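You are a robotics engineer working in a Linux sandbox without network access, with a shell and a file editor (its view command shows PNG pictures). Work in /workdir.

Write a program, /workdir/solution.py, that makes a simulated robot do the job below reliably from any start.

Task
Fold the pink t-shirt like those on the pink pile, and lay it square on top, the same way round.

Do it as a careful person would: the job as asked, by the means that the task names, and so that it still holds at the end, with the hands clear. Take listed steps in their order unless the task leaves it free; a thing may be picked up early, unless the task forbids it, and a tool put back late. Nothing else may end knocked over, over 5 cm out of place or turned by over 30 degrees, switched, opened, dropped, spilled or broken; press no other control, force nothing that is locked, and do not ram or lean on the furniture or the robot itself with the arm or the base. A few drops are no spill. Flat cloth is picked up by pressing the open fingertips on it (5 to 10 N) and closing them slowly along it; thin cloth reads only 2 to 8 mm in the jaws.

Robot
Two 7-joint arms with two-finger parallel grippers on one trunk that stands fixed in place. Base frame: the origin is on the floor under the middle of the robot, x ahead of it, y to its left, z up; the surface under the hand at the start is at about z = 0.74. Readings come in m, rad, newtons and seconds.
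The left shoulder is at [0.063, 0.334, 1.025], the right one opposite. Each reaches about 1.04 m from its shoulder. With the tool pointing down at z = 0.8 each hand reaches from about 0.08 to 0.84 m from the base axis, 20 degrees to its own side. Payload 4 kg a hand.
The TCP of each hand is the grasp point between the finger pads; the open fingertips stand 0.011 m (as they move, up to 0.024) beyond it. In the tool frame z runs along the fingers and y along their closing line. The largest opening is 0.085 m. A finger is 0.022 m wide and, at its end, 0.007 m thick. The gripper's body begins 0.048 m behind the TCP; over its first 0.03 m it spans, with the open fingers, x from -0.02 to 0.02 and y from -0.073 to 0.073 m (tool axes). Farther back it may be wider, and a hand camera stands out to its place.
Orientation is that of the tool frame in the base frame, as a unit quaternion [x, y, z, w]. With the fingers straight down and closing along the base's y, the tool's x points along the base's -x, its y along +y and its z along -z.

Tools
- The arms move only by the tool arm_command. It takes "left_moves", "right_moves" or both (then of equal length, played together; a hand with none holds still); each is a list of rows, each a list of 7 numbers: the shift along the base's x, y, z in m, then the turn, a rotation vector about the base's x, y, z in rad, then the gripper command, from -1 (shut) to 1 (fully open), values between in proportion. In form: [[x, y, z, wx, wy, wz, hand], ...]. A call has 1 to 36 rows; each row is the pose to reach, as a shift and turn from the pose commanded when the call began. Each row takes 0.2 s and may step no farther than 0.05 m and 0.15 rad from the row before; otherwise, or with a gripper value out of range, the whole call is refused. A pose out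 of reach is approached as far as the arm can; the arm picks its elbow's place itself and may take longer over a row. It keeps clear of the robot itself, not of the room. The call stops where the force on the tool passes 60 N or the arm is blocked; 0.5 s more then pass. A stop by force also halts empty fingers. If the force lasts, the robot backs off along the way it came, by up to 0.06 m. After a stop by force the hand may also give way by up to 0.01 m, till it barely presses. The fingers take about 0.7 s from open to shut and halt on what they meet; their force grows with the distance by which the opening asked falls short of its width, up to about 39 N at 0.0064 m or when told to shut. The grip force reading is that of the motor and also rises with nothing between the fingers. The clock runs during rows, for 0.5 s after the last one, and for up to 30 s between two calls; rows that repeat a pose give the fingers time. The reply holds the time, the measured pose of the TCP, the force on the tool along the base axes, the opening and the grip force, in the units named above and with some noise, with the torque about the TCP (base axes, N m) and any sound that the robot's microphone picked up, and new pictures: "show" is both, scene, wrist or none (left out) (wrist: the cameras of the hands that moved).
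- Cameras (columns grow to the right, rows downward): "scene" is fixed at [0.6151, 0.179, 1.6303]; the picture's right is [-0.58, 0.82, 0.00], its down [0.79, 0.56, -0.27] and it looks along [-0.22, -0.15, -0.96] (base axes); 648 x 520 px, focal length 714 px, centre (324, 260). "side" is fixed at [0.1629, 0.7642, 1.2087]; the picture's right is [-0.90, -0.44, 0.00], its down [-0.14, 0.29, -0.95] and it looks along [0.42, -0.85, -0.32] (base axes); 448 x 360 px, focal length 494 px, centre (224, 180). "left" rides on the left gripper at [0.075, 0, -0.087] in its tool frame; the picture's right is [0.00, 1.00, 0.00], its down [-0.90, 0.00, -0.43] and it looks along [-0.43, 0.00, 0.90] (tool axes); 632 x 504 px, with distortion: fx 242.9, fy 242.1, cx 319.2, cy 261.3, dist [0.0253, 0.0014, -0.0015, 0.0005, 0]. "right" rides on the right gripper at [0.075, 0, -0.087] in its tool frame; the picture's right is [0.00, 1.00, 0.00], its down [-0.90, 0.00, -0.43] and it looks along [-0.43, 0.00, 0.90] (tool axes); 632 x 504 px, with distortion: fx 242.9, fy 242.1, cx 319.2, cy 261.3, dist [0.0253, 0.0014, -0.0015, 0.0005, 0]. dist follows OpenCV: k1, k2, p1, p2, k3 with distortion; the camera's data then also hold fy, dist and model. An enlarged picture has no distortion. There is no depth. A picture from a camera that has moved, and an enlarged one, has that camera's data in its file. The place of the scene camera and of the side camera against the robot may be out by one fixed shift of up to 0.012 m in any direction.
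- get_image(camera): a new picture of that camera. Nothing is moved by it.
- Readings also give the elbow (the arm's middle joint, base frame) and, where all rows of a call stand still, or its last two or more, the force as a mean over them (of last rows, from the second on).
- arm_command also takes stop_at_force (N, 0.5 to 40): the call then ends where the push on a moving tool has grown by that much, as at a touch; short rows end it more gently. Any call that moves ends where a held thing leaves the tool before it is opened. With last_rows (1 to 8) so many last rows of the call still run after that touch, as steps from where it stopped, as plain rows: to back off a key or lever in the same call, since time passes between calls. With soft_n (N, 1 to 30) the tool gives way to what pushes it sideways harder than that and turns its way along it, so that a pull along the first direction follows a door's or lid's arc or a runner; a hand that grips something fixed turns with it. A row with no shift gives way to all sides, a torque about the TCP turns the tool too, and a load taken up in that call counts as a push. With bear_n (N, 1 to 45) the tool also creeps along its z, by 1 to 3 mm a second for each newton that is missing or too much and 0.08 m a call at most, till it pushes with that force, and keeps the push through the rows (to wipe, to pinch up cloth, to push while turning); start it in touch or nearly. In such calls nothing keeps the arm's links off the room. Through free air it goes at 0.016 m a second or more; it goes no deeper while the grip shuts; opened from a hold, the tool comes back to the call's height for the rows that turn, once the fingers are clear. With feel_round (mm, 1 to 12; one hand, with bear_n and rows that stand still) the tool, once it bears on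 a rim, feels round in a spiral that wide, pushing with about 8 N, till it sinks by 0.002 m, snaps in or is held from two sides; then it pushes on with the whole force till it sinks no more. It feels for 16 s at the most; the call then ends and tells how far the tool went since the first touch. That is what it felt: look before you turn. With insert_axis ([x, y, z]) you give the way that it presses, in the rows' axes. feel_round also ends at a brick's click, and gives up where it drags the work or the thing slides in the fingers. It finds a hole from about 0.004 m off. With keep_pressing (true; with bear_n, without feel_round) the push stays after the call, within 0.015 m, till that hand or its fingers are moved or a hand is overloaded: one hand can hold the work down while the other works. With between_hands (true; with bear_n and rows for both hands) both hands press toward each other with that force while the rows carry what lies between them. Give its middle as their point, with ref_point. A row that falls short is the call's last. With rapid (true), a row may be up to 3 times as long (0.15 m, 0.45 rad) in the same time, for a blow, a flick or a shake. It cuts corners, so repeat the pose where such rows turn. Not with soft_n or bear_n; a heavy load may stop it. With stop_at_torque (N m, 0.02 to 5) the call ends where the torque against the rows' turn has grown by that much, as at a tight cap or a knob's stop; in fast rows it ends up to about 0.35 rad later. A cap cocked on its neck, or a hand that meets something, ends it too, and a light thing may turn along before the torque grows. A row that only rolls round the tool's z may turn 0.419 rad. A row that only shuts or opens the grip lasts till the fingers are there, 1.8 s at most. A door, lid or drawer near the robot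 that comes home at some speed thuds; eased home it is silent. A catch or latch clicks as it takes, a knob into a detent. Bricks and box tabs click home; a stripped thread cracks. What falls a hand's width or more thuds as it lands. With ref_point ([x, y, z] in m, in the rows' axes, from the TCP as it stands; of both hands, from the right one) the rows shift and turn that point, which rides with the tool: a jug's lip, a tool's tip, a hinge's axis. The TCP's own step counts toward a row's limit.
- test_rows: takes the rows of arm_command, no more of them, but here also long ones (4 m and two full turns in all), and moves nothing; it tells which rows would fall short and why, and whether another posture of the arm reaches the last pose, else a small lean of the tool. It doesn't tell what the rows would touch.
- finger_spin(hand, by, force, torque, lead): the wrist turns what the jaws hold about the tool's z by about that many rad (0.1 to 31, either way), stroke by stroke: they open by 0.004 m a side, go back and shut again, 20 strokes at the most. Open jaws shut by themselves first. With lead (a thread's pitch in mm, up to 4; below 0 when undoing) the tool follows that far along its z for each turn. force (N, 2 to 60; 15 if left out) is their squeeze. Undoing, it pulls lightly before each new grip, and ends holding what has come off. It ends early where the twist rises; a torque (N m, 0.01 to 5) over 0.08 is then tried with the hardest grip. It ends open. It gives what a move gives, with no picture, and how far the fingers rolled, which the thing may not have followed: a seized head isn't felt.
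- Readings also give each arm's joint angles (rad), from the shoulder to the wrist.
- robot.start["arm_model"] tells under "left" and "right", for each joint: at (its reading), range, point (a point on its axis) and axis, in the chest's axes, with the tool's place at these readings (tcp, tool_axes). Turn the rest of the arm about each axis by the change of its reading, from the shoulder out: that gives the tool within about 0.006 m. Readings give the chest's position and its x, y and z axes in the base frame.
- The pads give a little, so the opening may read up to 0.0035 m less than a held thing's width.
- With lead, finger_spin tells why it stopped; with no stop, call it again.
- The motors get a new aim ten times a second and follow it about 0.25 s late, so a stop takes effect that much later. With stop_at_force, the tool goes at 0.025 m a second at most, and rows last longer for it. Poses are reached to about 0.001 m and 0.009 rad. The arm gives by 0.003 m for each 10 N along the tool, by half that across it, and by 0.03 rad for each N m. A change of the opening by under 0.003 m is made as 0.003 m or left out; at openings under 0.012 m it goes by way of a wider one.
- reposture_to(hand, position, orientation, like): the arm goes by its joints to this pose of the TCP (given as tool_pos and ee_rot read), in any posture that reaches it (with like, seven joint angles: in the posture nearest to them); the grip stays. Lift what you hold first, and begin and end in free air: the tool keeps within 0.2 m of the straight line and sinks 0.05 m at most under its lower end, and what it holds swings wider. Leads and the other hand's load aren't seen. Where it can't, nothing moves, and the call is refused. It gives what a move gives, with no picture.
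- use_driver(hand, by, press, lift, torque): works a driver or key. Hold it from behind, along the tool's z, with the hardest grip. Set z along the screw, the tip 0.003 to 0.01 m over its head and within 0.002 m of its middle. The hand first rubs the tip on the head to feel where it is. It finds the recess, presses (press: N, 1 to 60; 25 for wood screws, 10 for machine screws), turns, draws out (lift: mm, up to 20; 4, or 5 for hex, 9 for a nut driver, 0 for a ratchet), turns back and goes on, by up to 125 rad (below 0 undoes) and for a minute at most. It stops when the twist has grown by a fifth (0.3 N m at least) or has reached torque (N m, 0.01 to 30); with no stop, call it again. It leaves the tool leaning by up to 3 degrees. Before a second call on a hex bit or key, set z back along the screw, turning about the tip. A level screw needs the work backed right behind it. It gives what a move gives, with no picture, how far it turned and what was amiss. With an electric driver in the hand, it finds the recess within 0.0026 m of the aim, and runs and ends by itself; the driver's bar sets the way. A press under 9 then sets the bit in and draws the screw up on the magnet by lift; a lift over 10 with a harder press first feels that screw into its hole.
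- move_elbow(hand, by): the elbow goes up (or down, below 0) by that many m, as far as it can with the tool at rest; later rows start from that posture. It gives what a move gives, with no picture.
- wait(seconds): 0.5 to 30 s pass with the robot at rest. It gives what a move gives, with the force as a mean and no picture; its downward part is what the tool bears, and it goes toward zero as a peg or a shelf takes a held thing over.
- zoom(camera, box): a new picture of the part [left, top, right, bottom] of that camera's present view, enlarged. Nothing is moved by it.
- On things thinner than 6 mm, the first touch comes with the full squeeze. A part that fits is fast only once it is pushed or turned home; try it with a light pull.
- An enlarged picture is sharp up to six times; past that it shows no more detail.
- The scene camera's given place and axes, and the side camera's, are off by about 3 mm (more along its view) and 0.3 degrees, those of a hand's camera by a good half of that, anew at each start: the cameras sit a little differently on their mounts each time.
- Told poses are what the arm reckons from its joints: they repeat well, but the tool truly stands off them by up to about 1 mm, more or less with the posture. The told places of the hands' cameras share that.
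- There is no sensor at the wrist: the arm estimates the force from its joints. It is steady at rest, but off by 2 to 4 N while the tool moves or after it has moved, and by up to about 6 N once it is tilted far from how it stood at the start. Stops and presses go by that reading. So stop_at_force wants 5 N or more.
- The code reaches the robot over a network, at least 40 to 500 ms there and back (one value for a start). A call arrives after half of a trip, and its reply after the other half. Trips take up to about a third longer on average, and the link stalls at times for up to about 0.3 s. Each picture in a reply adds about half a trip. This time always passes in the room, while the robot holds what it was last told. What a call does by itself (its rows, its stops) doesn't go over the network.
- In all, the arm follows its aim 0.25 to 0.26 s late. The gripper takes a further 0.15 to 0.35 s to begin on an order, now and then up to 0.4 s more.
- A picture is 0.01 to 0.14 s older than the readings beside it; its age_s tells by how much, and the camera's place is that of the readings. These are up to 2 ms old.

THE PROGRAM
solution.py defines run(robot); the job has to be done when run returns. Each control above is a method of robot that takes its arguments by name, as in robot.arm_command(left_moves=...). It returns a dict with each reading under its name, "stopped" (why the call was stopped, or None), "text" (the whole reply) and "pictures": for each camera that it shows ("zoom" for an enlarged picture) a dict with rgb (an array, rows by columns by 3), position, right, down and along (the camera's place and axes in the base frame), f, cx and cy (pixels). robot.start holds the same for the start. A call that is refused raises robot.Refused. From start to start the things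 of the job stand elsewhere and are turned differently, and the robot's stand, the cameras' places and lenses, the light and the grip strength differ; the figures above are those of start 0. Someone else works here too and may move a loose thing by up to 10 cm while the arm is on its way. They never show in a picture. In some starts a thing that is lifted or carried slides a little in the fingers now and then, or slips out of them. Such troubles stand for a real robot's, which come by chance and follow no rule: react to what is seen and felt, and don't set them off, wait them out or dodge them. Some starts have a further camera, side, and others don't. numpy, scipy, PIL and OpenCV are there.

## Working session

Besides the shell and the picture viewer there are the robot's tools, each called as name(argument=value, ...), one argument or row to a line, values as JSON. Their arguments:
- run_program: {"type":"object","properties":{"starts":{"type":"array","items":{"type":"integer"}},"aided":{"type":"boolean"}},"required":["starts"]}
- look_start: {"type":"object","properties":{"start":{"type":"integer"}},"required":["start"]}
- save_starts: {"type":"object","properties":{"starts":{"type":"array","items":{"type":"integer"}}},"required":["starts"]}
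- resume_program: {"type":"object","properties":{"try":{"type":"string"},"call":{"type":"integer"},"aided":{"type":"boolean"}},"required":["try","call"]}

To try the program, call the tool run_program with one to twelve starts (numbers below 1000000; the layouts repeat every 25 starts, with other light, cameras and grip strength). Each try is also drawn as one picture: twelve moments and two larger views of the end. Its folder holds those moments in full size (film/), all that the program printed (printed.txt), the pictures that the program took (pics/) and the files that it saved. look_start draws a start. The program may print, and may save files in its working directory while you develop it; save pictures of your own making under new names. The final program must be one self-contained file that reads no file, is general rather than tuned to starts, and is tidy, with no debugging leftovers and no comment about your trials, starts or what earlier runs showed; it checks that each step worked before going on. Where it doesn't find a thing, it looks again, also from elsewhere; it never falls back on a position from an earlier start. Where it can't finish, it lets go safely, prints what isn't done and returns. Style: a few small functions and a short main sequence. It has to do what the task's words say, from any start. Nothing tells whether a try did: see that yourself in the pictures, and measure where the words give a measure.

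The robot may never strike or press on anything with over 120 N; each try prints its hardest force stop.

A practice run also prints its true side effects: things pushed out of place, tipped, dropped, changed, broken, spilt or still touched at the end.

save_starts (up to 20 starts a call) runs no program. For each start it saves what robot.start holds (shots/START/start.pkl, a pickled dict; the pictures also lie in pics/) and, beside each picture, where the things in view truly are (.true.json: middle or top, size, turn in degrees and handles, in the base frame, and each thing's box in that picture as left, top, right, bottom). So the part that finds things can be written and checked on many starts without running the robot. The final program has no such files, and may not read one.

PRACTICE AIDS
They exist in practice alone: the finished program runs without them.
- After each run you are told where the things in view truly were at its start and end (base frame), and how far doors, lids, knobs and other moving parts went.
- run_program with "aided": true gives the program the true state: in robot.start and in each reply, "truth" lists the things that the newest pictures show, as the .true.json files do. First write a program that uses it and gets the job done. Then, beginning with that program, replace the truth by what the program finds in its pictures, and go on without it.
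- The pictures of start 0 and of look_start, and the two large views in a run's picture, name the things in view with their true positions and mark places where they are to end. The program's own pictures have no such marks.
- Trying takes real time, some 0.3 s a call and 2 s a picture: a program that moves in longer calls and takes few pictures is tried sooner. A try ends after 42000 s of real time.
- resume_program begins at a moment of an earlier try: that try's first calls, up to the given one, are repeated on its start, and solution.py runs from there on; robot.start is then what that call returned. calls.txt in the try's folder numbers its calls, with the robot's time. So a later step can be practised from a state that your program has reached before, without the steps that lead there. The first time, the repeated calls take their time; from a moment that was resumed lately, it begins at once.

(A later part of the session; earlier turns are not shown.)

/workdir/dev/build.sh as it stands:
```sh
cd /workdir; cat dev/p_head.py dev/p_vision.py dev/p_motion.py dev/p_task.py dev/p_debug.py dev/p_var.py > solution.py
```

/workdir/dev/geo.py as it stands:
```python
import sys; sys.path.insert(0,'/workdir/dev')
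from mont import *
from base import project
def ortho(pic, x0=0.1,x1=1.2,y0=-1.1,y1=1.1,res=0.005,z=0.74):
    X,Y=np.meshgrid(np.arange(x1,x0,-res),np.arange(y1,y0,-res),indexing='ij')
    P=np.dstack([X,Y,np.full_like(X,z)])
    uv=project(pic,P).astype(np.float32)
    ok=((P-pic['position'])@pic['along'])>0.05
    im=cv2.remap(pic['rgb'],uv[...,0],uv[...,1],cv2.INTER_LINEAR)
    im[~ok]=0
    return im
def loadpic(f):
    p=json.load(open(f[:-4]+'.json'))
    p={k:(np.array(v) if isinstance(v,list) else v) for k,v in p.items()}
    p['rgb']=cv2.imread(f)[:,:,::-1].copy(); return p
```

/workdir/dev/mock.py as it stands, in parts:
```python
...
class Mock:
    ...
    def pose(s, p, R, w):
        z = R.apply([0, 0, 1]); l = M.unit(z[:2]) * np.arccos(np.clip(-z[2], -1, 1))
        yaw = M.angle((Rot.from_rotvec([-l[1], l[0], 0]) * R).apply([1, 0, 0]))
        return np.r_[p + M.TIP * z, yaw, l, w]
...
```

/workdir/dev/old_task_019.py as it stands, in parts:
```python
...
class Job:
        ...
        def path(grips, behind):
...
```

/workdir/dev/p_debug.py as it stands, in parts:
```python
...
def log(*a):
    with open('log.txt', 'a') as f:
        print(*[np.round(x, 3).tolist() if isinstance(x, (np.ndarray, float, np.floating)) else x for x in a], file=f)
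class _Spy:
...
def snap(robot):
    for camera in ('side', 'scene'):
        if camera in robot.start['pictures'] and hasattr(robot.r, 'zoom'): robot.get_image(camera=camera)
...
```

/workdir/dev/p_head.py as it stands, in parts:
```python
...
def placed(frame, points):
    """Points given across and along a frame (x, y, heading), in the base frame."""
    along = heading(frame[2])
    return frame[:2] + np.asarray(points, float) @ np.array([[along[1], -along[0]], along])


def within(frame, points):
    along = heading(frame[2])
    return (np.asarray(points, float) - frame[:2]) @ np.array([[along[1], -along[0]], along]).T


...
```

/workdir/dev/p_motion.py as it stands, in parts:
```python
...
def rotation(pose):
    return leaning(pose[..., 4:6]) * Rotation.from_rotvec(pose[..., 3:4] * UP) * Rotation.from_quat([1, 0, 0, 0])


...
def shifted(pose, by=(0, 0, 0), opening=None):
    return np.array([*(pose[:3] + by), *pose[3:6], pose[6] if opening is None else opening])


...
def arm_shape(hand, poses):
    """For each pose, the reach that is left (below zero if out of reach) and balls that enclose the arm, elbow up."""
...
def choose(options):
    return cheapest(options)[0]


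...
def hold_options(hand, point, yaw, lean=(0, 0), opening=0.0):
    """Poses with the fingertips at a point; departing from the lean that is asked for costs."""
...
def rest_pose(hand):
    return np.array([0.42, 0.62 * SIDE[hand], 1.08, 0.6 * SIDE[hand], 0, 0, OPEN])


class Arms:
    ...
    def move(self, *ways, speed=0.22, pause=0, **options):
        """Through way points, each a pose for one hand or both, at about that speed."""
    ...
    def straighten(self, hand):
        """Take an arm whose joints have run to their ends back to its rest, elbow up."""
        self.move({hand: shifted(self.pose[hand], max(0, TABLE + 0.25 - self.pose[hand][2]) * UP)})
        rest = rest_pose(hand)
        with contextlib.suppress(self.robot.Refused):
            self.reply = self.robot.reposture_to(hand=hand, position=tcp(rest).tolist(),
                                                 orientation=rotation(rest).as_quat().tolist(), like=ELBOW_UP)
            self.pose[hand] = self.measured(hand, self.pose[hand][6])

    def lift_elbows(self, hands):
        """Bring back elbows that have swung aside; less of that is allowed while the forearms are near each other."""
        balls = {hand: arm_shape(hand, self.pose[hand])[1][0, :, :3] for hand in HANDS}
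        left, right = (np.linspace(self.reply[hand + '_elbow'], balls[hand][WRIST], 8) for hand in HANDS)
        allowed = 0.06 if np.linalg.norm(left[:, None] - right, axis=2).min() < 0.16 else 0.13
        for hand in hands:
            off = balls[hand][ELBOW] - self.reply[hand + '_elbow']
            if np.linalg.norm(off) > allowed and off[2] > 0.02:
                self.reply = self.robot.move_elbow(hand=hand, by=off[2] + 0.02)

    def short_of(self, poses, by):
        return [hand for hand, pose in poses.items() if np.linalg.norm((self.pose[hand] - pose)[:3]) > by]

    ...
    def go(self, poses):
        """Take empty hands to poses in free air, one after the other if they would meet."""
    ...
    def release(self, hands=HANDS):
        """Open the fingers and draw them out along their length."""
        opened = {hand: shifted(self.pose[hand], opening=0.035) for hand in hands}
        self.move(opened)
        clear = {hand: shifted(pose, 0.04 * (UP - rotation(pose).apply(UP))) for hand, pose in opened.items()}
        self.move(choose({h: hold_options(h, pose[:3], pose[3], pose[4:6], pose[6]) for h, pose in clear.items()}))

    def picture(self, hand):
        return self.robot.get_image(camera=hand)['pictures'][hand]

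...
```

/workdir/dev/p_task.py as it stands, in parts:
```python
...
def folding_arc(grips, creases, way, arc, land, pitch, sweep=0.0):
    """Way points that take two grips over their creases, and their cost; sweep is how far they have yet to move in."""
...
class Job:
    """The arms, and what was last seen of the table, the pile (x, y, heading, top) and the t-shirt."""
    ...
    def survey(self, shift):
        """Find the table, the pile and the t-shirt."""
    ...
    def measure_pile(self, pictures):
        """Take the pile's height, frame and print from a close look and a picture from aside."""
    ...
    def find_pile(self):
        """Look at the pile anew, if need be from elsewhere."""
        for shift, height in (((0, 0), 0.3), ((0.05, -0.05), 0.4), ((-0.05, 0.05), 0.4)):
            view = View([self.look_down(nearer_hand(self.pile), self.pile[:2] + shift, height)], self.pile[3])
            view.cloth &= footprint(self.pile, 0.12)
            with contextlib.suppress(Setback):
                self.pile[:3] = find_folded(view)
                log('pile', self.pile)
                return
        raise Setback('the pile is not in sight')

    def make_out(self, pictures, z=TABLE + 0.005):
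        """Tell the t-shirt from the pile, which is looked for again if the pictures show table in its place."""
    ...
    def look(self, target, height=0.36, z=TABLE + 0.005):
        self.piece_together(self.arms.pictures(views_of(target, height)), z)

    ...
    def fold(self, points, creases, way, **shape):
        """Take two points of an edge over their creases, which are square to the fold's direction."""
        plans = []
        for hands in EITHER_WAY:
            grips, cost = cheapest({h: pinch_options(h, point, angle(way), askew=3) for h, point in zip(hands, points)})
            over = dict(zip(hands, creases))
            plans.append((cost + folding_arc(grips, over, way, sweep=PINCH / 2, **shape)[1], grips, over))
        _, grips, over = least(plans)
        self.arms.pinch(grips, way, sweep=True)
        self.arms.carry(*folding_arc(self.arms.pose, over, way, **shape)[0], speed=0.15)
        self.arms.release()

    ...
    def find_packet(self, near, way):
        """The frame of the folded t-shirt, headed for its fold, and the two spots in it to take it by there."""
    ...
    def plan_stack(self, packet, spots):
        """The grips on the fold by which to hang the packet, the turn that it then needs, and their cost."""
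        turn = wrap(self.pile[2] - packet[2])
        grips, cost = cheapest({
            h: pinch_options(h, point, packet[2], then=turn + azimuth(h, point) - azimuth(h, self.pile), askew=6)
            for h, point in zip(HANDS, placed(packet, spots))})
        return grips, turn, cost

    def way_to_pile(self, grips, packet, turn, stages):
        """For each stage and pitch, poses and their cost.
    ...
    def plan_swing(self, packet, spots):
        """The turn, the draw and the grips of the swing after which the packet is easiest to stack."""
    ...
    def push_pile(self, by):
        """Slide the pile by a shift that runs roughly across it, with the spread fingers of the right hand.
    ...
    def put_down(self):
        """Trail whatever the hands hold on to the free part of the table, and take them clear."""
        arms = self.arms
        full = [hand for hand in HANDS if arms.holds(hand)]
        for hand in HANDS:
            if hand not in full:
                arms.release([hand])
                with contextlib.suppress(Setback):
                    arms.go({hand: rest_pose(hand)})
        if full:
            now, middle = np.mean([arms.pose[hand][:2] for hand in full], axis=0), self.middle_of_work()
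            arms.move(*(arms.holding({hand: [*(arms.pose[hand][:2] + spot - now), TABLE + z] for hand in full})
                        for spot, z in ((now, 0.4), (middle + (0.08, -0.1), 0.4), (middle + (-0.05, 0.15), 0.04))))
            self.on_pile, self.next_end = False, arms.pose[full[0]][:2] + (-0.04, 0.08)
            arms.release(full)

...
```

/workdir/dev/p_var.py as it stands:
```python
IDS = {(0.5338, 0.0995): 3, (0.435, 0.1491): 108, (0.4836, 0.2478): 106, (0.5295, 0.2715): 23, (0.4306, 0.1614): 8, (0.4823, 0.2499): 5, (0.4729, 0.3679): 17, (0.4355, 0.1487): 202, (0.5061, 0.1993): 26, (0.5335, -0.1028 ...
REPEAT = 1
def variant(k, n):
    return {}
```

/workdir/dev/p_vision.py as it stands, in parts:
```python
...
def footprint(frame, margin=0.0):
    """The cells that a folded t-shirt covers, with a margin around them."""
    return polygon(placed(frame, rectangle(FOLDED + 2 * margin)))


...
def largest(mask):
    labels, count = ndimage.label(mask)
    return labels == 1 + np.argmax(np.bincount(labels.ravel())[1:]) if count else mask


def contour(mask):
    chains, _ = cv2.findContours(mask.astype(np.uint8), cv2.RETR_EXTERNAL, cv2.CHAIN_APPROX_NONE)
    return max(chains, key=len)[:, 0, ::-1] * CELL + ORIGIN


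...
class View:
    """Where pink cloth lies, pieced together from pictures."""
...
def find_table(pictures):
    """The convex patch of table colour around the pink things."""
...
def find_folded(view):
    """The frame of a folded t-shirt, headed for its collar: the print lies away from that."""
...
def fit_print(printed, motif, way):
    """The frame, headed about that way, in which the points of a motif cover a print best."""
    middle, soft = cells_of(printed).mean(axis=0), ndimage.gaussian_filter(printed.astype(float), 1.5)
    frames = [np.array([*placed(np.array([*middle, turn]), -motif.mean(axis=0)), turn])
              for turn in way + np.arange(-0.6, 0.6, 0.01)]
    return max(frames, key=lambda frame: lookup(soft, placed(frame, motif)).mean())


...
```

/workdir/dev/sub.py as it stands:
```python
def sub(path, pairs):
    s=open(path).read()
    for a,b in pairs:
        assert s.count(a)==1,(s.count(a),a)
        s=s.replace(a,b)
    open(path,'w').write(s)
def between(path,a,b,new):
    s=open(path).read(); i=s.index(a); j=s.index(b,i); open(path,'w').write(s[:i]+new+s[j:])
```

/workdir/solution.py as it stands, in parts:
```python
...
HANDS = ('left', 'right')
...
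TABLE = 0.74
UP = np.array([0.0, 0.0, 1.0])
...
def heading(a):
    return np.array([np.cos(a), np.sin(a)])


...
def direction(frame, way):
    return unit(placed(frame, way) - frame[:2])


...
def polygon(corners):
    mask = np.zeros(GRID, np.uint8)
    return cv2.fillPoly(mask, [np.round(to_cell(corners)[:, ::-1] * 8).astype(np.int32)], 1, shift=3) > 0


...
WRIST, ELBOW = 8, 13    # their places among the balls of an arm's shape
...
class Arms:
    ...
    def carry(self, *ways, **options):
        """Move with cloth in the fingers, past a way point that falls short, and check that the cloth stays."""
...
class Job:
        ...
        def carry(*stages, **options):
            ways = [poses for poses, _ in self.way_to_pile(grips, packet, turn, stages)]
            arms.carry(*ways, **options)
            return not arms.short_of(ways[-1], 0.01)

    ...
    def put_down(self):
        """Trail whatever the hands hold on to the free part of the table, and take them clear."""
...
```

```bash
cd /workdir/dev && cat > /tmp/x.py <<'E'
import sys; sys.path.insert(0,'/workdir/dev')
from fin import *
d='/workdir/runs/027_start517/pics/'
L=lambda *n:[loadpic(d+x+'.png') for x in n]
j=S.Job.__new__(S.Job); j.pile=None
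ps=L('002_left','003_right','006_left','007_right')
j.table=S.find_table(ps); j.look_down=lambda *a:L('010_right')[0]; j.measure_pile(ps)
j.look=lambda t,h,z:j.make_out(L('118_left','119_right'),z)
pk,spots=j.find_packet(None,-1.27)
j.pile[:3]=S.find_folded(S.View(L('121_right'),j.pile[3]))
print(j.pile.tolist(),pk.tolist(),spots.tolist())
g,t,c=j.plan_stack(pk,spots); print(g,t)
for p,_ in j.way_to_pile(g,pk,t,[(-1,0)]+[(s,.5*s) for s in (0,.25,.5,.75,1)]+[(s,.4) for s in (1.25,1.6,2)]):
    print(*[np.round(p[h][:6],2) for h in p], np.round(S.arm_shape('right',p['right'])[1][0,[S.WRIST,S.ELBOW],:3],2).tolist())
E
python3 /tmp/x.py
```

```text
[0.5052068829536438, -0.2835172414779663, 0.38050633128001454, 0.7775] [0.4336574375629425, 0.05898267775774002, -1.2753554886317027] [[-0.07963099622803858, 0.11091870311760937], [0.0758874739810019, 0.11191697137786646]]
{'left': array([ 0.5324409 , -0.02689481,  0.7442836 , -2.84615182, -0.38266955,
       -0.11646465,  0.04      ]), 'right': array([ 0.40232915, -0.06753752,  0.74621107,  0.29544084,  0.57400433,
        0.17469697,  0.04      ])} 1.655861819911717
[ 0.53 -0.03  0.82 -2.87 -0.48 -0.24] [ 0.4  -0.07  0.82  0.33  0.72  0.13] [[0.18, -0.11, 1.07], [0.17, -0.14, 1.38]]
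[ 0.51  0.05  1.01 -2.95 -0.56 -0.44] [ 0.38  0.01  1.01  0.41  0.8  -0.01] [[0.14, 0.01, 1.24], [0.09, -0.23, 1.43]]
[ 0.55  0.01  1.03 -2.75 -0.06 -1.05] [ 0.44 -0.08  1.03  1.09  1.1   0.01] [[0.15, -0.08, 1.18], [0.09, -0.26, 1.44]]
[ 0.57 -0.04  1.03 -2.02 -0.28 -0.59] [ 0.51 -0.16  1.03  1.12  0.37  0.77] [[0.41, -0.39, 1.25], [0.15, -0.35, 1.44]]
[ 0.6  -0.09  1.03 -1.74  0.32 -0.68] [ 0.59 -0.23  1.03  1.72  0.33  0.86] [[0.5, -0.48, 1.23], [0.24, -0.39, 1.4]]
[ 0.62 -0.16  1.03 -1.36  0.65 -0.47] [ 0.67 -0.29  1.03  2.18  0.02  0.95] [[0.66, -0.56, 1.22], [0.37, -0.45, 1.28]]
[ 0.56 -0.19  0.97 -1.33  0.56 -0.49] [ 0.61 -0.31  0.97  2.13 -0.05  0.92] [[0.62, -0.58, 1.18], [0.36, -0.46, 1.3]]
[ 0.48 -0.22  0.89 -1.3   0.53 -0.36] [ 0.53 -0.35  0.89  2.1   0.03  0.8 ] [[0.52, -0.59, 1.12], [0.32, -0.47, 1.33]]
[ 0.39 -0.26  0.81 -1.27  0.5  -0.24] [ 0.44 -0.38  0.81  2.08  0.1   0.7 ] [[0.41, -0.6, 1.06], [0.29, -0.51, 1.34]]
```

View /workdir/runs/027_start517/film/07_275s.png

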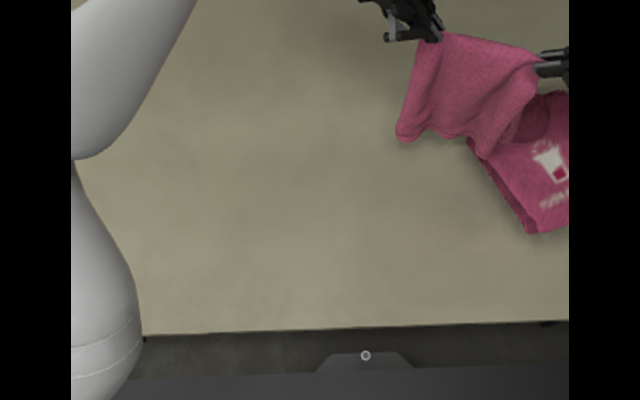

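```bash
cd /workdir && cat > dev/r517.py <<'E'

def run(robot):
    log('START', robot.start['text'])
    spy = _Spy(robot)
    job = Job(spy); arms = job.arms
    for h in HANDS: arms.pose[h][6] = 0
    job.pile = np.array([0.5052068829536438, -0.2835172414779663, 0.38050633128001454, 0.7775])
    packet = np.array([0.4336574375629425, 0.05898267775774002, -1.2753554886317027]); turn = 1.655861819911717
    grips = dict(arms.pose)
    ways = [p for p, _ in job.way_to_pile(grips, packet, turn, [(-1, 0)] + [(s, .5 * s) for s in (0, .25, .5, .75, 1)])]
    for way in ways:
        log('way', *way.values(), arm_shape('right', way['right'])[1][0, [WRIST, ELBOW], :3])
        arms.carry(way, speed=0.2)
        snap(spy)
E
sh dev/build.sh && cat dev/r517.py >> solution.py; python3 -m py_compile solution.py
```

```text
(no output)
```

resume_program(
  try="027_start517",
  call=96,
  aided=true,
)

```text
start 517: the program ran to its end; ended at 284 s after 6 calls; force stops 0; side effects: club tee is still touched; picture: runs/029_start517/film.png
truly, at the start (base frame, m): pink t-shirt middle [0.403, 0.048, 0.766], its own corners (two of the hem, then the upper outer ends) [[0.361, 0.074, 0.742], [0.408, 0.034, 0.767], [0.326, 0.147, 0.742], [0.363, -0.03, 0.741]], the middle of its top edge [0.494, 0.135, 0.743], 20% lying open; folded pink t-shirt middle [0.502, -0.287, 0.771], turned -66.0 degrees; folded pink t-shirt middle [0.509, -0.278, 0.75], turned -69.0 degrees
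truly, at the end (base frame, m): pink t-shirt middle [0.645, -0.228, 0.929], its own corners (two of the hem, then the upper outer ends) [[0.623, -0.186, 0.788], [0.647, -0.248, 0.814], [0.627, -0.179, 0.888], [0.673, -0.279, 0.894]], the middle of its top edge [0.673, -0.229, 0.812], 8% lying open; folded pink t-shirt middle [0.502, -0.287, 0.771], turned -66.0 degrees; folded pink t-shirt middle [0.509, -0.278, 0.75], turned -69.0 degrees
```

```bash
cd /workdir; cp dev/final_027.py solution.py; grep -v -E 'get_image|^TEXT|truth|force|torque|chest' runs/029_start517/log.txt | cut -c1-520
```

```text
START clock: 262.3
left_tool_pos: [0.5354, -0.005, 0.7724]
left_ee_rot: [-0.144, 0.97, -0.03, -0.195]
left_grip_width: 0.0052
left_joint angles: [0.328, 1.176, -0.393, 0.895, 0.07, 1.379, 2.288]
left_elbow: [0.429, 0.211, 1.189]
right_tool_pos: [0.3851, -0.0548, 0.771]
right_ee_rot: [0.943, 0.139, 0.298, -0.044]
right_grip_width: 0.006
right_joint angles: [1.354, 0.787, 0.538, 2.452, -0.068, -0.494, -0.684]
right_elbow: [0.131, -0.0381, 1.319]
left joints allow a turn about the tool's z of: [1.047, -5.76]
right joints allow a turn about the tool's z of: [4.014, -2.967]
way [0.529, -0.009, 0.82, -2.873, -0.473, -0.241, 0.0] [0.4, -0.048, 0.82, 0.331, 0.73, 0.136, 0.0] [[0.177, -0.09, 1.066], [0.16, -0.127, 1.379]]
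#1 t=265.1 real=1294 rows=2 | l:[0.539, -0.0042, 0.8383] F[0.8, 0.5, -0.1] w0.0052 e[0.43, 0.24, 1.2] q [0.3, 1.2, -0.5, 0.8, -0.0, 1.6, 2.3] | r:[0.3819, -0.0513, 0.8356] F[-0.7, -0.7, 3.2] w0.006 e[0.03, -0.06, 1.34] q [1.7, 0.7, 0.8, 2.5, -0.2, -0.3, -0.5] 
way [0.505, 0.067, 1.01, -2.903, -0.474, -0.334, 0.0] [0.377, 0.028, 1.01, 0.373, 0.78, 0.069, 0.0] [[0.141, 0.007, 1.247], [0.085, -0.239, 1.435]]
#2 t=270.3 real=1361 rows=6 | l:[0.5157, 0.0752, 1.0271] F[-1.3, 0.9, 0.1] w0.0052 e[0.38, 0.32, 1.3] q [0.1, 0.9, -0.6, 0.8, -0.1, 1.8, 2.4] | r:[0.3576, 0.0261, 1.0245] F[-0.2, -1.7, 0.8] w0.006 e[0.13, -0.25, 1.43] q [0.9, 0.3, -0.5, 2.0, -2.0, -1.0, 1.5] 
way [0.543, 0.023, 1.03, -2.754, -0.06, -1.052, 0.0] [0.44, -0.064, 1.03, 1.089, 1.105, 0.024, 0.0] [[0.141, -0.071, 1.18], [0.089, -0.246, 1.436]]
#3 t=272.6 real=1389 rows=8 | l:[0.543, 0.044, 1.0384] F[-0.8, 0.6, -0.8] w0.0047 e[0.32, 0.47, 1.32] q [-0.5, 0.8, -0.9, 1.5, -0.6, 0.9, 2.9] | r:[0.4169, -0.0649, 1.0379] F[0.4, -0.8, 2.1] w0.006 e[0.13, -0.25, 1.43] q [0.9, 0.3, -0.5, 2.3, -1.6, -1.1, 1.8] 
way [0.571, -0.028, 1.03, -2.019, -0.278, -0.584, 0.0] [0.513, -0.15, 1.03, 1.12, 0.374, 0.777, 0.0] [[0.402, -0.378, 1.247], [0.152, -0.346, 1.436]]
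#4 t=279.7 real=1469 rows=9 | l:[0.5764, -0.0147, 1.0455] F[-0.2, 0.0, 0.4] w0.0047 e[0.38, 0.29, 1.3] q [0.1, 0.9, -0.4, 0.8, -0.3, 1.6, 1.6] | r:[0.5032, -0.1663, 1.0424] F[-1.1, 0.2, 2.2] w0.0057 e[0.15, -0.4, 1.43] q [2.3, -0.3, 2.4, 2.0, -0.9, 0.8, 1.8] 
way [0.594, -0.09, 1.03, -1.74, 0.321, -0.674, 0.0] [0.59, -0.225, 1.03, 1.72, 0.325, 0.87, 0.0] [[0.496, -0.476, 1.23], [0.244, -0.393, 1.4]]
#5 t=281.9 real=1494 rows=7 | l:[0.5868, -0.0749, 1.0438] F[-0.6, 0.3, 0.8] w0.0044 e[0.27, 0.29, 1.39] q [0.2, 0.5, -0.4, 1.5, -0.4, 0.6, 1.5] | r:[0.581, -0.2433, 1.0411] F[-0.7, 1.1, 2.2] w0.0057 e[0.22, -0.5, 1.38] q [2.3, -0.6, 2.4, 1.7, -0.6, 1.0, 2.3] 
way [0.617, -0.164, 1.03, -1.362, 0.647, -0.465, 0.0] [0.667, -0.289, 1.03, 2.182, 0.01, 0.964, 0.0] [[0.664, -0.564, 1.22], [0.375, -0.454, 1.281]]
#6 t=283.9 real=1520 rows=6 | l:[0.603, -0.1542, 1.0432] F[0.5, 0.1, 2.0] w0.0044 e[0.2, 0.16, 1.38] q [0.9, 0.6, 0.3, 1.4, -0.1, 0.4, 0.7] | r:[0.6652, -0.3097, 1.0407] F[0.2, -0.4, 2.2] w0.0057 e[0.35, -0.54, 1.25] q [2.5, -1.0, 2.4, 0.9, -0.3, 1.6, 2.3] 
```

```bash
cd /workdir/dev && cat > carry.py <<'E'
"""carry.py: for every stacking of final-build runs, the planned carry and the width of the first look after it."""
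from fin import *
from multiprocessing import Pool
def one(d):
    fs=sorted(f for f in glob.glob(d+'/pics/*.png') if ('left' in f or 'right' in f) and '/000' not in f)
    n=[int(f.split('/')[-1].split('_')[0]) for f in fs]
    j=S.Job.__new__(S.Job); j.pile=None
    ps=[loadpic(f) for f in fs[:4]]
    j.table=S.find_table(ps); j.look_down=lambda *a:loadpic(fs[4]); j.measure_pile(ps)
    out=[]
    for i in range(6,len(fs)-1):
        if 'left' in fs[i-2] and all('right' in f for f in fs[i-1:i+2]) and n[i]-n[i-1]<6 and 7<n[i+1]-n[i]<20 and abs(loadpic(fs[i+1])['position'][2]-loadpic(fs[i])['position'][2]-0.03)<0.015:
            j.pile[:3]=S.find_folded(S.View([loadpic(fs[i])],j.pile[3]))
            j.find_pile=lambda:0
            j.look=lambda t,h,z:j.make_out([loadpic(f) for f in fs[i-2:i]],z)
            j.look(0,0,0.755)
            k=max(k for k in range(i-2) if 'left' in fs[k])
            res=[]
            way=WAYS.get((d[-3:],n[i]))
            if way is None:
                j.look=lambda t,h,z:j.make_out([loadpic(f) for f in fs[k:k+2]],z)
                pk,spots=j.find_packet(None,np.pi); way=pk[2]+j.plan_swing(pk,spots)[0]
                j.look=lambda t,h,z:j.make_out([loadpic(f) for f in fs[i-2:i]],z)
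            pk,spots=j.find_packet(None,way)
            g,t,c=j.plan_stack(pk,spots)
            st=[(s,.5*s) for s in (0,.25,.5,.75,1)]+[(s,.4) for s in (1.25,1.6,2)]
            tw=[]
            for (s,_),(p,_) in zip(st,j.way_to_pile(g,pk,t,st)):
                fr=np.array([0,0,pk[2]+t*min(s,1)]); zs=[S.rotation(p[h]).apply(S.UP) for h in S.HANDS]
                uv=[S.within(fr,z[:2]) for z in zs]
                tw.append('%d,%d/%d'%(*[round(10*np.arcsin(w[0])) for w in uv],round(10*np.arctan2(uv[0][1],-zs[0][2]))))
            v=S.View([loadpic(fs[i+1])],j.pile[3]+.02); cloth=S.largest(v.cloth&S.footprint(j.pile,.1)); e=S.within(j.pile,S.contour(cloth))
            col=S.within(j.pile,S.placed(S.fit_print(v.printed&cloth,j.motif,j.pile[2]),(0,.07)))
            out.append((t>0,np.ptp(e[:,0]),f"{d[-3:]}/{n[i]} w {e[:,0].min():.3f} {e[:,0].max():.3f} c {col[0]:+.3f} turn {t:+.1f} grip {[int(round(10*S.within(np.array([0,0,pk[2]]),g[h][4:6])[0])) for h in S.HANDS]} "+' '.join(tw)))
    return out
WAYS={}
if __name__=='__main__':
    with Pool(2) as p: r=sum(p.map(one,sorted(sum((glob.glob(f'/workdir/runs/{x}_start*') for x in sys.argv[1:]),[]))),[])
    for x in sorted(r): print('%.3f'%x[1],x[2])
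E
timeout 575 python3 carry.py 026 027
```

```text
0.204 528/113 w -0.106 0.098 c -0.006 turn -1.9 grip [3, -2] 7,0/0 6,-4/3 6,-4/2 6,-4/4 6,-4/7 6,-4/4 4,-3/4 3,-2/3
0.208 504/412 w -0.102 0.106 c +0.007 turn -1.2 grip [3, -1] 6,-3/4 6,-3/3 6,-3/2 6,-3/4 6,-3/9 6,-3/6 4,-2/5 3,-1/6
0.210 524/116 w -0.097 0.113 c +0.000 turn -1.9 grip [8, 3] 11,4/3 11,1/5 11,1/2 11,1/4 11,1/5 11,1/4 9,2/4 8,3/4
0.210 502/118 w -0.099 0.111 c +0.002 turn -1.6 grip [7, 3] 10,1/9 10,1/4 10,1/3 10,1/4 10,1/5 10,1/4 8,2/4 7,3/4
0.210 546/134 w -0.110 0.100 c -0.011 turn -1.1 grip [6, 1] 9,-1/3 9,-1/1 9,-1/2 9,-1/4 9,-1/5 9,-1/4 7,0/4 6,1/1
0.212 529/141 w -0.098 0.113 c +0.014 turn -1.3 grip [5, 1] 8,-1/5 8,-1/3 8,-1/3 8,-1/4 8,-1/8 8,-1/5 6,0/4 5,1/4
0.216 509/271 w -0.100 0.115 c +0.017 turn -1.9 grip [7, 2] 10,4/0 10,0/4 10,0/2 10,0/4 10,0/5 10,0/4 8,1/4 7,2/3
0.216 504/241 w -0.101 0.116 c +0.004 turn -1.3 grip [4, 0] 7,-2/5 7,-2/3 7,-2/3 7,-2/4 7,-2/8 7,-2/5 5,-1/4 4,0/4
0.217 568/126 w -0.107 0.110 c -0.001 turn -2.2 grip [5, 1] 9,3/0 8,-1/6 8,-1/4 8,-1/4 7,-1/11 8,-1/8 6,0/4 5,1/4
0.218 521/128 w -0.109 0.110 c -0.001 turn -1.3 grip [5, 1] 8,-1/5 8,-1/1 8,-1/2 8,-1/4 8,-1/7 8,-1/4 6,0/4 6,1/1
0.219 509/118 w -0.098 0.121 c +0.021 turn -1.9 grip [7, 2] 10,4/0 10,0/4 10,0/2 10,0/4 10,0/5 10,0/4 8,1/4 7,2/3
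0.219 503/114 w -0.107 0.112 c +0.001 turn -1.8 grip [7, 3] 10,1/9 10,1/1 10,1/2 10,1/4 10,1/5 10,1/4 8,2/4 7,3/2
0.220 501/139 w -0.110 0.109 c +0.008 turn -1.5 grip [7, 3] 10,1/8 10,1/2 10,1/2 10,1/4 10,1/5 10,1/4 8,2/4 7,3/2
0.228 543/292 w -0.112 0.116 c +0.011 turn -2.2 grip [6, 2] 9,0/7 9,0/4 9,0/3 9,0/4 7,0/12 9,0/10 7,1/4 6,2/4
0.240 518/120 w -0.111 0.129 c +0.016 turn -2.2 grip [6, 1] 9,3/0 9,-1/6 9,-1/4 9,-1/4 8,-1/12 9,-1/8 7,0/4 6,1/4
0.241 543/120 w -0.127 0.114 c +0.008 turn -2.1 grip [7, 2] 10,0/6 10,0/3 10,0/3 10,0/4 6,0/12 10,0/12 8,1/5 7,2/4
0.198 511/125 w -0.101 0.097 c +0.005 turn +1.2 grip [0, -5] 2,-7/4 3,-7/5 3,-7/8 3,-8/4 3,-7/5 3,-7/4 1,-6/4 0,-5/1
0.201 506/113 w -0.102 0.098 c -0.005 turn +1.5 grip [0, -5] 3,-7/4 3,-7/7 3,-5/11 3,-7/9 3,-7/10 3,-7/7 1,-6/5 0,-5/4
0.203 500/128 w -0.105 0.098 c -0.013 turn +1.5 grip [0, -5] 3,-7/5 3,-7/5 3,-7/10 3,-7/5 3,-7/6 3,-7/4 1,-6/4 0,-5/4
0.204 523/114 w -0.108 0.097 c -0.005 turn +1.6 grip [-1, -5] -1,-7/1 2,-7/7 2,-7/8 2,-7/6 2,-7/8 2,-7/5 0,-6/4 -1,-5/4
0.207 517/266 w -0.107 0.100 c -0.008 turn +1.8 grip [1, -8] 3,-10/3 4,-10/7 4,-10/2 4,-10/4 4,-10/6 4,-10/4 2,-9/4 1,-8/4
0.210 520/293 w -0.112 0.098 c -0.016 turn +1.6 grip [0, -9] 3,-11/0 3,-11/3 3,-11/2 3,-11/4 3,-10/9 3,-11/6 1,-10/4 0,-9/4
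0.212 520/130 w -0.112 0.100 c -0.021 turn +1.7 grip [0, -9] 3,-11/3 3,-11/3 3,-11/3 3,-11/4 3,-10/9 3,-11/5 1,-10/4 0,-9/4
0.214 508/115 w -0.110 0.104 c -0.014 turn +1.7 grip [-2, -7] -2,-9/0 1,-9/8 1,-9/7 1,-9/8 2,-9/12 1,-9/10 -1,-8/8 -2,-7/6
0.217 515/115 w -0.100 0.117 c +0.007 turn +1.0 grip [-2, -6] 1,-8/4 1,-8/8 1,-7/10 1,-8/8 1,-8/11 1,-8/8 -1,-7/5 -2,-6/3
0.220 516/135 w -0.109 0.111 c +0.002 turn +1.9 grip [1, -8] 3,-7/1 3,-9/8 3,-10/2 3,-10/4 3,-9/7 3,-10/7 2,-9/4 1,-8/4
0.220 518/570 w -0.100 0.120 c -0.006 turn +1.2 grip [-3, -8] 0,-10/7 0,-10/9 0,-10/10 0,-10/11 0,-10/12 0,-10/10 -2,-9/7 -3,-8/4
0.241 518/367 w -0.111 0.130 c +0.023 turn +0.8 grip [0, -5] 3,-7/5 3,-7/7 3,-7/8 3,-7/9 3,-7/12 3,-7/9 1,-6/5 0,-5/4
0.247 510/531 w -0.126 0.120 c -0.009 turn +1.4 grip [0, -5] 3,-7/2 3,-7/5 3,-7/10 3,-7/2 3,-7/5 3,-7/4 1,-6/4 0,-5/1
0.247 510/693 w -0.126 0.121 c +0.004 turn +1.4 grip [2, -2] 3,-4/3 4,-4/4 4,-4/9 4,-4/1 4,-4/5 4,-4/4 3,-3/3 2,-2/1
0.248 510/368 w -0.130 0.118 c +0.003 turn +1.3 grip [0, -8] 3,-10/1 3,-10/6 2,-11/1 3,-10/4 3,-10/5 3,-10/4 1,-9/4 0,-8/3
```

```bash
cd /workdir && cp dev/p_task.py dev/old_task_027.py && cp dev/p_motion.py dev/old_motion_027.py && python3 - <<'E'
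import sys; sys.path.insert(0,'dev')
from sub import sub
sub('dev/p_motion.py',[
('''        """Take an arm whose joints have run to their ends back to its rest, elbow up."""
        self.move({hand: shifted(self.pose[hand], max(0, TABLE + 0.25 - self.pose[hand][2]) * UP)})
''','''        """Take an arm whose joints have run to their ends back to its rest, elbow up, if its hand gets clear."""
        self.move({hand: shifted(self.pose[hand], max(0, TABLE + 0.25 - self.pose[hand][2]) * UP)})
        if self.pose[hand][2] < TABLE + 0.14:
            return
'''),
("by=off[2] + 0.02)","by=min(0.4, off[2] + 0.02))"),
('''    def picture(self, hand):
''','''    def rise(self):
        """Take both hands up off the table, in turn if one arm is in the other's way."""
        poses = choose({hand: hold_options(hand, [*pose[:2], max(pose[2], TABLE + 0.16)], pose[3], opening=pose[6])
                        for hand, pose in self.pose.items()})
        self.move(poses)
        for hand in 2 * self.short_of(poses, 0.02):
            self.move({hand: poses[hand]})

    def picture(self, hand):
'''),
])
sub('dev/p_task.py',[
('''        """Take two points of an edge over their creases, which are square to the fold's direction."""
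''','''        """Take two points of an edge over their creases; if one slips, the next look tells how it has landed."""
'''),
('''        self.arms.carry(*folding_arc(self.arms.pose, over, way, **shape)[0], speed=0.15)
''','''        with contextlib.suppress(Setback):
            self.arms.carry(*folding_arc(self.arms.pose, over, way, **shape)[0], speed=0.15)
'''),
('''        for hand in HANDS:
            if hand not in full:
                arms.release([hand])
                with contextlib.suppress(Setback):
                    arms.go({hand: rest_pose(hand)})
        if full:
''','''        empty = [hand for hand in HANDS if hand not in full]
        if empty:
            arms.release(empty)
            arms.rise()
            with contextlib.suppress(Setback):
                arms.go({hand: rest_pose(hand) for hand in empty})
        if full:
'''),
])
E
cat > dev/rpush.py <<'E'

def run(robot):
    spy = _Spy(robot)
    job = Job(spy)
    job.survey(0)
    job.home = job.pile.copy()
    for askew in (0.28, 0.45, 0.45, 0.6):
        for sign in (-1, 1):
            by = sign * 0.3 * heading(job.home[2] + np.pi / 2 + askew)
            before = job.pile.copy()
            job.push_pile(by)
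            job.find_pile()
            log('RESULT', askew, sign, 'error', within(np.array([0, 0, job.home[2]]), job.pile[:2] - before[:2] - by), np.degrees(job.pile[2] - job.home[2]))
E
sh dev/build.sh && cat dev/rpush.py >> solution.py; python3 -m py_compile solution.py
```

```text
(no output)
```

run_program(
  starts=[5,14,30],
  aided=true,
)

```text
start 5: the program crashed; ended at 68 s after 33 calls; force stops 0; side effects: tee pile was pushed out of place; picture: runs/030_start5/film.png
truly, at the start (base frame, m): pink t-shirt middle [0.615, -0.017, 0.766], its own corners (two of the hem, then the upper outer ends) [[0.572, 0.008, 0.742], [0.62, -0.031, 0.767], [0.535, 0.081, 0.742], [0.577, -0.096, 0.741]], the middle of its top edge [0.704, 0.072, 0.743], 20% lying open; folded pink t-shirt middle [0.653, -0.251, 0.771], turned -102.0 degrees; folded pink t-shirt middle [0.663, -0.254, 0.75], turned -105.0 degrees
truly, at the end (base frame, m): pink t-shirt middle [0.766, -0.378, 0.761], its own corners (two of the hem, then the upper outer ends) [[0.759, -0.329, 0.741], [0.751, -0.391, 0.751], [0.779, -0.256, 0.742], [0.681, -0.399, 0.741]], the middle of its top edge [0.899, -0.404, 0.744], 20% lying open; folded pink t-shirt middle [0.718, -0.546, 0.771], turned -112.0 degrees; folded pink t-shirt middle [0.727, -0.545, 0.75], turned -114.0 degrees
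Traceback (most recent call last):
  File "solution.py", line 1371, in run
    job.push_pile(by)
    ~~~~~~~~~~~~~^^^^
  File "solution.py", line 1204, in push_pile
    arms.go({'left': rest_pose('left'), **at(-0.04, TABLE + 0.14)})
    ~~~~~~~^^^^^^^^^^^^^^^^^^^^^^^^^^^^^^^^^^^^^^^^^^^^^^^^^^^^^^^^
  File "solution.py", line 620, in go
    raise Setback('a hand did not get where it was sent')
<run_path>.Setback: a hand did not get where it was sent

start 14: the program ran to its end; ended at 132 s after 58 calls; force stops 0; side effects: tee pile was pushed out of place; picture: runs/030_start14/film.png
truly, at the start (base frame, m): pink t-shirt middle [0.564, 0.124, 0.766], its own corners (two of the hem, then the upper outer ends) [[0.517, 0.139, 0.742], [0.572, 0.112, 0.767], [0.464, 0.201, 0.742], [0.545, 0.038, 0.741]], the middle of its top edge [0.631, 0.231, 0.743], 20% lying open; folded pink t-shirt middle [0.579, -0.215, 0.771], turned -107.0 degrees; folded pink t-shirt middle [0.589, -0.215, 0.75], turned -110.0 degrees
truly, at the end (base frame, m): pink t-shirt middle [0.564, 0.124, 0.766], its own corners (two of the hem, then the upper outer ends) [[0.517, 0.139, 0.742], [0.572, 0.112, 0.767], [0.464, 0.201, 0.742], [0.545, 0.038, 0.741]], the middle of its top edge [0.631, 0.231, 0.743], 20% lying open; folded pink t-shirt middle [0.647, -0.212, 0.771], turned -158.0 degrees; folded pink t-shirt middle [0.647, -0.215, 0.75], turned -158.0 degrees

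start 30: the program crashed; ended at 66 s after 33 calls; force stops 0; side effects: none; picture: runs/030_start30/film.png
truly, at the start (base frame, m): pink t-shirt middle [0.615, -0.017, 0.766], its own corners (two of the hem, then the upper outer ends) [[0.572, 0.008, 0.742], [0.62, -0.031, 0.767], [0.535, 0.081, 0.742], [0.577, -0.096, 0.741]], the middle of its top edge [0.704, 0.072, 0.743], 20% lying open; folded pink t-shirt middle [0.653, -0.251, 0.771], turned -102.0 degrees; folded pink t-shirt middle [0.663, -0.254, 0.75], turned -105.0 degrees
truly, at the end (base frame, m): pink t-shirt middle [0.771, -0.393, 0.76], its own corners (two of the hem, then the upper outer ends) [[0.76, -0.34, 0.742], [0.755, -0.399, 0.743], [0.784, -0.268, 0.742], [0.69, -0.429, 0.741]], the middle of its top edge [0.905, -0.414, 0.744], 21% lying open; folded pink t-shirt middle [0.743, -0.568, 0.771], turned -105.0 degrees; folded pink t-shirt middle [0.751, -0.574, 0.75], turned -106.0 degrees
Traceback (most recent call last):
  File "solution.py", line 1371, in run
    job.push_pile(by)
    ~~~~~~~~~~~~~^^^^
  File "solution.py", line 1204, in push_pile
    arms.go({'left': rest_pose('left'), **at(-0.04, TABLE + 0.14)})
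    ~~~~~~~^^^^^^^^^^^^^^^^^^^^^^^^^^^^^^^^^^^^^^^^^^^^^^^^^^^^^^^^
  File "solution.py", line 620, in go
    raise Setback('a hand did not get where it was sent')
<run_path>.Setback: a hand did not get where it was sent
```

```bash
cd /workdir; cp dev/final_027.py solution.py; for s in 5 14 30; do echo == $s; grep -E '^RESULT|^push|^   truth \[[-0-9., ]+0.75\]' runs/030_start$s/log.txt | cut -c1-120; done; grep -E '^#|^push' runs/030_start5/log.txt | sed -n 9,40p | sed 's/| l:[^|]*//' | cut -c1-330
```

```text
== 5
   truth [0.663, -0.254, 0.75] -105.0
push [0.011, -0.3]
   truth [0.676, -0.556, 0.75] -99.0
RESULT 0.28 -1 error [-0.001, 0.002] 6.221
push [-0.011, 0.3]
   truth [0.685, -0.256, 0.75] -107.0
RESULT 0.28 1 error [-0.037, 0.019] -1.909
push [0.061, -0.294]
   truth [0.727, -0.545, 0.75] -114.0
RESULT 0.45 -1 error [0.017, -0.013] -10.666
push [-0.061, 0.294]
== 14
   truth [0.589, -0.215, 0.75] -110.0
push [-0.013, -0.3]
   truth [0.569, -0.519, 0.75] -110.0
RESULT 0.28 -1 error [0.004, -0.005] -0.0
push [0.013, 0.3]
   truth [0.593, -0.228, 0.75] -107.0
RESULT 0.28 1 error [-0.005, 0.011] 1.848
push [0.038, -0.298]
   truth [0.609, -0.514, 0.75] -110.0
RESULT 0.45 -1 error [0.0, -0.022] -1.548
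push [-0.038, 0.298]
   truth [0.588, -0.213, 0.75] -113.0
RESULT 0.45 1 error [-0.005, 0.015] -4.554
push [0.038, -0.298]
   truth [0.613, -0.508, 0.75] -110.0
RESULT 0.45 -1 error [-0.001, -0.012] -0.699
push [-0.038, 0.298]
   truth [0.597, -0.216, 0.75] -110.0
RESULT 0.45 1 error [-0.004, 0.021] -1.942
push [0.082, -0.288]
   truth [0.647, -0.49, 0.75] -126.0
RESULT 0.6 -1 error [0.003, -0.028] -17.819
push [-0.082, 0.288]
   truth [0.647, -0.215, 0.75] -158.0
RESULT 0.6 1 error [-0.018, 0.08] -49.764
== 30
   truth [0.663, -0.254, 0.75] -105.0
push [0.012, -0.3]
   truth [0.68, -0.561, 0.75] -101.0
RESULT 0.28 -1 error [0.003, 0.004] 4.925
push [-0.012, 0.3]
   truth [0.686, -0.265, 0.75] -107.0
RESULT 0.28 1 error [-0.024, 0.022] -3.028
push [0.063, -0.293]
   truth [0.751, -0.574, 0.75] -106.0
RESULT 0.45 -1 error [0.02, 0.004] -1.584
push [-0.063, 0.293]
#9 t=14.8 real=17 rows=8 rapid | r:[0.4188, -0.6198, 1.1054] F[1.0, 1.0, 0.5] w0.0852 e[0.17, -0.43, 1.42] q [-0.7, 0.4, -0.1, 1.2, 0.0, 1.6, 0.1] 
#10 get_image {'camera': 'left'}
push [0.011, -0.3]
#11 t=18.1 real=20 rows=10 rapid | r:[0.6528, -0.093, 0.8945] F[-0.8, 1.4, -1.1] w0.0852 e[0.42, -0.19, 1.2] q [0.4, 1.2, -0.4, 0.5, 0.6, 1.8, 0.8] 
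#12 t=19.4 real=29 rows=4 | r:[0.6532, -0.094, 0.7627] F[-2.5, -0.2, 8.2] w0.0855 e[0.43, -0.17, 1.14] q [0.4, 1.3, -0.4, 0.6, 0.6, 1.6, 0.7] 
#13 t=24.0 real=122 rows=20 | r:[0.6639, -0.3999, 0.7615] F[-1.1, -2.6, 4.7] w0.0861 e[0.43, -0.38, 1.22] q [-0.1, 1.1, -0.4, 1.1, 0.7, 1.2, 1.0] 
#14 t=25.4 real=139 rows=4 | r:[0.6629, -0.3888, 0.8952] F[-0.5, 0.7, 1.0] w0.0852 e[0.39, -0.37, 1.28] q [-0.1, 0.9, -0.4, 1.0, 0.7, 1.4, 1.0] 
#15 t=28.8 real=144 rows=10 rapid | r:[0.6526, -0.5426, 1.0647] F[0.2, 0.5, 1.4] w0.0852 e[0.34, -0.46, 1.31] q [-0.4, 0.8, -0.2, 0.6, 0.2, 1.7, -0.1] 
#16 get_image {'camera': 'right'}
push [-0.011, 0.3]
#17 t=32.3 real=147 rows=8 rapid | r:[0.6773, -0.6982, 0.8954] F[-0.2, 1.2, 0.6] w0.0852 e[0.43, -0.45, 1.19] q [-0.3, 1.2, 0.2, 0.5, 0.3, 1.5, -1.5] 
#18 t=34.4 real=148 rows=4 | r:[0.6763, -0.7012, 0.7563] F[0.2, 0.2, 0.9] w0.0852 e[0.41, -0.53, 1.13] q [-0.5, 1.3, 0.0, 0.5, 0.1, 1.3, -1.4] 
#19 t=39.1 real=197 rows=20 | r:[0.6655, -0.3979, 0.7559] F[0.5, 1.9, 0.7] w0.0852 e[0.41, -0.41, 1.25] q [-0.2, 1.0, -0.1, 1.2, -0.0, 0.9, -1.7] 
#20 t=40.5 real=200 rows=4 | r:[0.6655, -0.4087, 0.8924] F[-0.6, 1.5, -0.4] w0.0852 e[0.36, -0.4, 1.31] q [-0.2, 0.8, -0.1, 1.1, -0.0, 1.2, -1.7] 
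#21 t=43.3 real=202 rows=10 rapid | r:[0.6605, -0.2488, 1.0653] F[0.4, 0.9, 1.1] w0.0852 e[0.36, -0.33, 1.32] q [0.0, 0.8, -0.5, 0.6, 0.3, 1.8, -0.1] 
#22 get_image {'camera': 'right'}
push [0.061, -0.294]
#23 t=45.5 real=204 rows=6 rapid | r:[0.6572, -0.0624, 0.8928] F[-0.5, 0.4, 0.4] w0.0852 e[0.42, -0.19, 1.2] q [0.4, 1.2, -0.5, 0.5, 0.6, 1.7, 0.8] 
#24 t=46.9 real=212 rows=4 | r:[0.66, -0.0607, 0.7631] F[0.6, -1.3, 9.0] w0.0861 e[0.43, -0.16, 1.13] q [0.4, 1.3, -0.5, 0.5, 0.7, 1.6, 0.7] 
#25 t=51.4 real=276 rows=20 | r:[0.7211, -0.36, 0.7616] F[0.1, 0.2, 5.2] w0.0861 e[0.46, -0.35, 1.16] q [-0.0, 1.2, -0.4, 0.8, 0.8, 1.4, 1.0] 
#26 t=52.8 real=290 rows=4 | r:[0.7173, -0.3494, 0.8946] F[-1.1, 0.3, -0.9] w0.0852 e[0.44, -0.34, 1.21] q [0.0, 1.1, -0.5, 0.6, 0.7, 1.6, 1.1] 
#27 t=55.5 real=296 rows=10 rapid | r:[0.7022, -0.4989, 1.064] F[0.4, 1.0, 1.8] w0.0852 e[0.35, -0.45, 1.3] q [-0.4, 0.9, -0.4, 0.6, 0.3, 1.6, -0.1] 
#28 get_image {'camera': 'right'}
push [-0.061, 0.294]
#29 t=57.8 real=298 rows=10 rapid | r:[0.729, -0.5756, 0.9915] F[-0.3, -0.5, 0.8] w0.0852 e[0.44, -0.43, 1.18] q [-0.2, 1.2, -0.2, 0.0, 0.5, 1.8, -0.6]  NOTE right hand out of reach, approached as far as the arm can: row 5 (row 5: joint 4 at its end (1 is at the shoulder); short by 0.017 m and 0.122 rad)
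#30 t=59.1 real=299 rows=6 rapid | r:[0.73, -0.5825, 0.9844] F[-1.2, 0.3, 0.9] w0.0852 e[0.44, -0.43, 1.18] q [-0.2, 1.2, -0.2, 0.0, 0.5, 1.8, -0.7]  NOTE right hand out of reach, approached as far as the arm can: row 1 (row 1: joint 4 at its end (1 is at the shoulder); short by 0.014 m and 0.087 rad)
#31 t=60.2 real=300 rows=1 | r:[0.7288, -0.5824, 0.9937] F[-1.2, 1.1, 0.4] w0.0852 e[0.44, -0.43, 1.18] q [-0.2, 1.2, -0.2, 0.1, 0.5, 1.8, -0.7]  NOTE right hand out of reach, approached as far as the arm can: row 1 (row 1: joint 4 at its end (1 is at the shoulder); short by 0.02 m and 0.0 rad)
#32 reposture_to {'hand': 'right', 'position': [0.42, -0.62, 1.1045], 'orientation': [0.955336489125606, -0.29552020666133955, 0.0, 0.0], 'like': [-0.68, 0.4, 0.0, 1.25, 0.0, 1.5, 0.0]}
#33 t=68.3 real=304 rows=8 rapid | r:[0.7053, -0.6665, 0.9321] F[-2.1, 0.1, 1.2] w0.0852 e[0.45, -0.44, 1.14] q [-0.3, 1.3, 0.4, 0.0, 0.1, 1.8, -1.2]  NOTE right hand out of reach, approached as far as the arm can: row 7 (row 7: joint 4 at its end (1 is at the shoulder); short by 0.022 m and 0.07 rad)
```

```bash
cd /workdir && cat > dev/r510.py <<'E'

def run(robot):
    spy = _Spy(robot)
    job = Job(spy)
    for h in HANDS: job.arms.pose[h][6] = 0
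    log('poses', *job.arms.pose.values())
    job.pile = np.array([0.452, -0.207, 0.21, 0.775]); job.table = polygon(np.array([(0.23, -0.6), (1.0, -0.6), (1.0, 0.7), (0.23, 0.7)]))
    job.put_down()
    snap(spy)
    job.put_down()
    snap(spy)
E
sh dev/build.sh && cat dev/r510.py >> solution.py; python3 -m py_compile solution.py
```

```text
(no output)
```

resume_program(
  try="027_start510",
  call=61,
  aided=true,
)

```text
start 510: the program ran to its end; ended at 145 s after 11 calls; force stops 0; side effects: none; picture: runs/031_start510/film.png
truly, at the start (base frame, m): pink t-shirt middle [0.473, 0.129, 0.766], its own corners (two of the hem, then the upper outer ends) [[0.432, 0.158, 0.742], [0.477, 0.114, 0.767], [0.402, 0.233, 0.742], [0.428, 0.053, 0.741]], the middle of its top edge [0.569, 0.21, 0.743], 20% lying open; folded pink t-shirt middle [0.449, -0.21, 0.771], turned -76.0 degrees; folded pink t-shirt middle [0.459, -0.197, 0.75], turned -78.0 degrees
truly, at the end (base frame, m): pink t-shirt middle [0.565, 0.167, 0.759], its own corners (two of the hem, then the upper outer ends) [[0.462, 0.224, 0.743], [0.595, 0.188, 0.749], [0.5, 0.389, 0.746], [0.656, 0.132, 0.745]], the middle of its top edge [0.628, 0.17, 0.791], 32% lying open
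```

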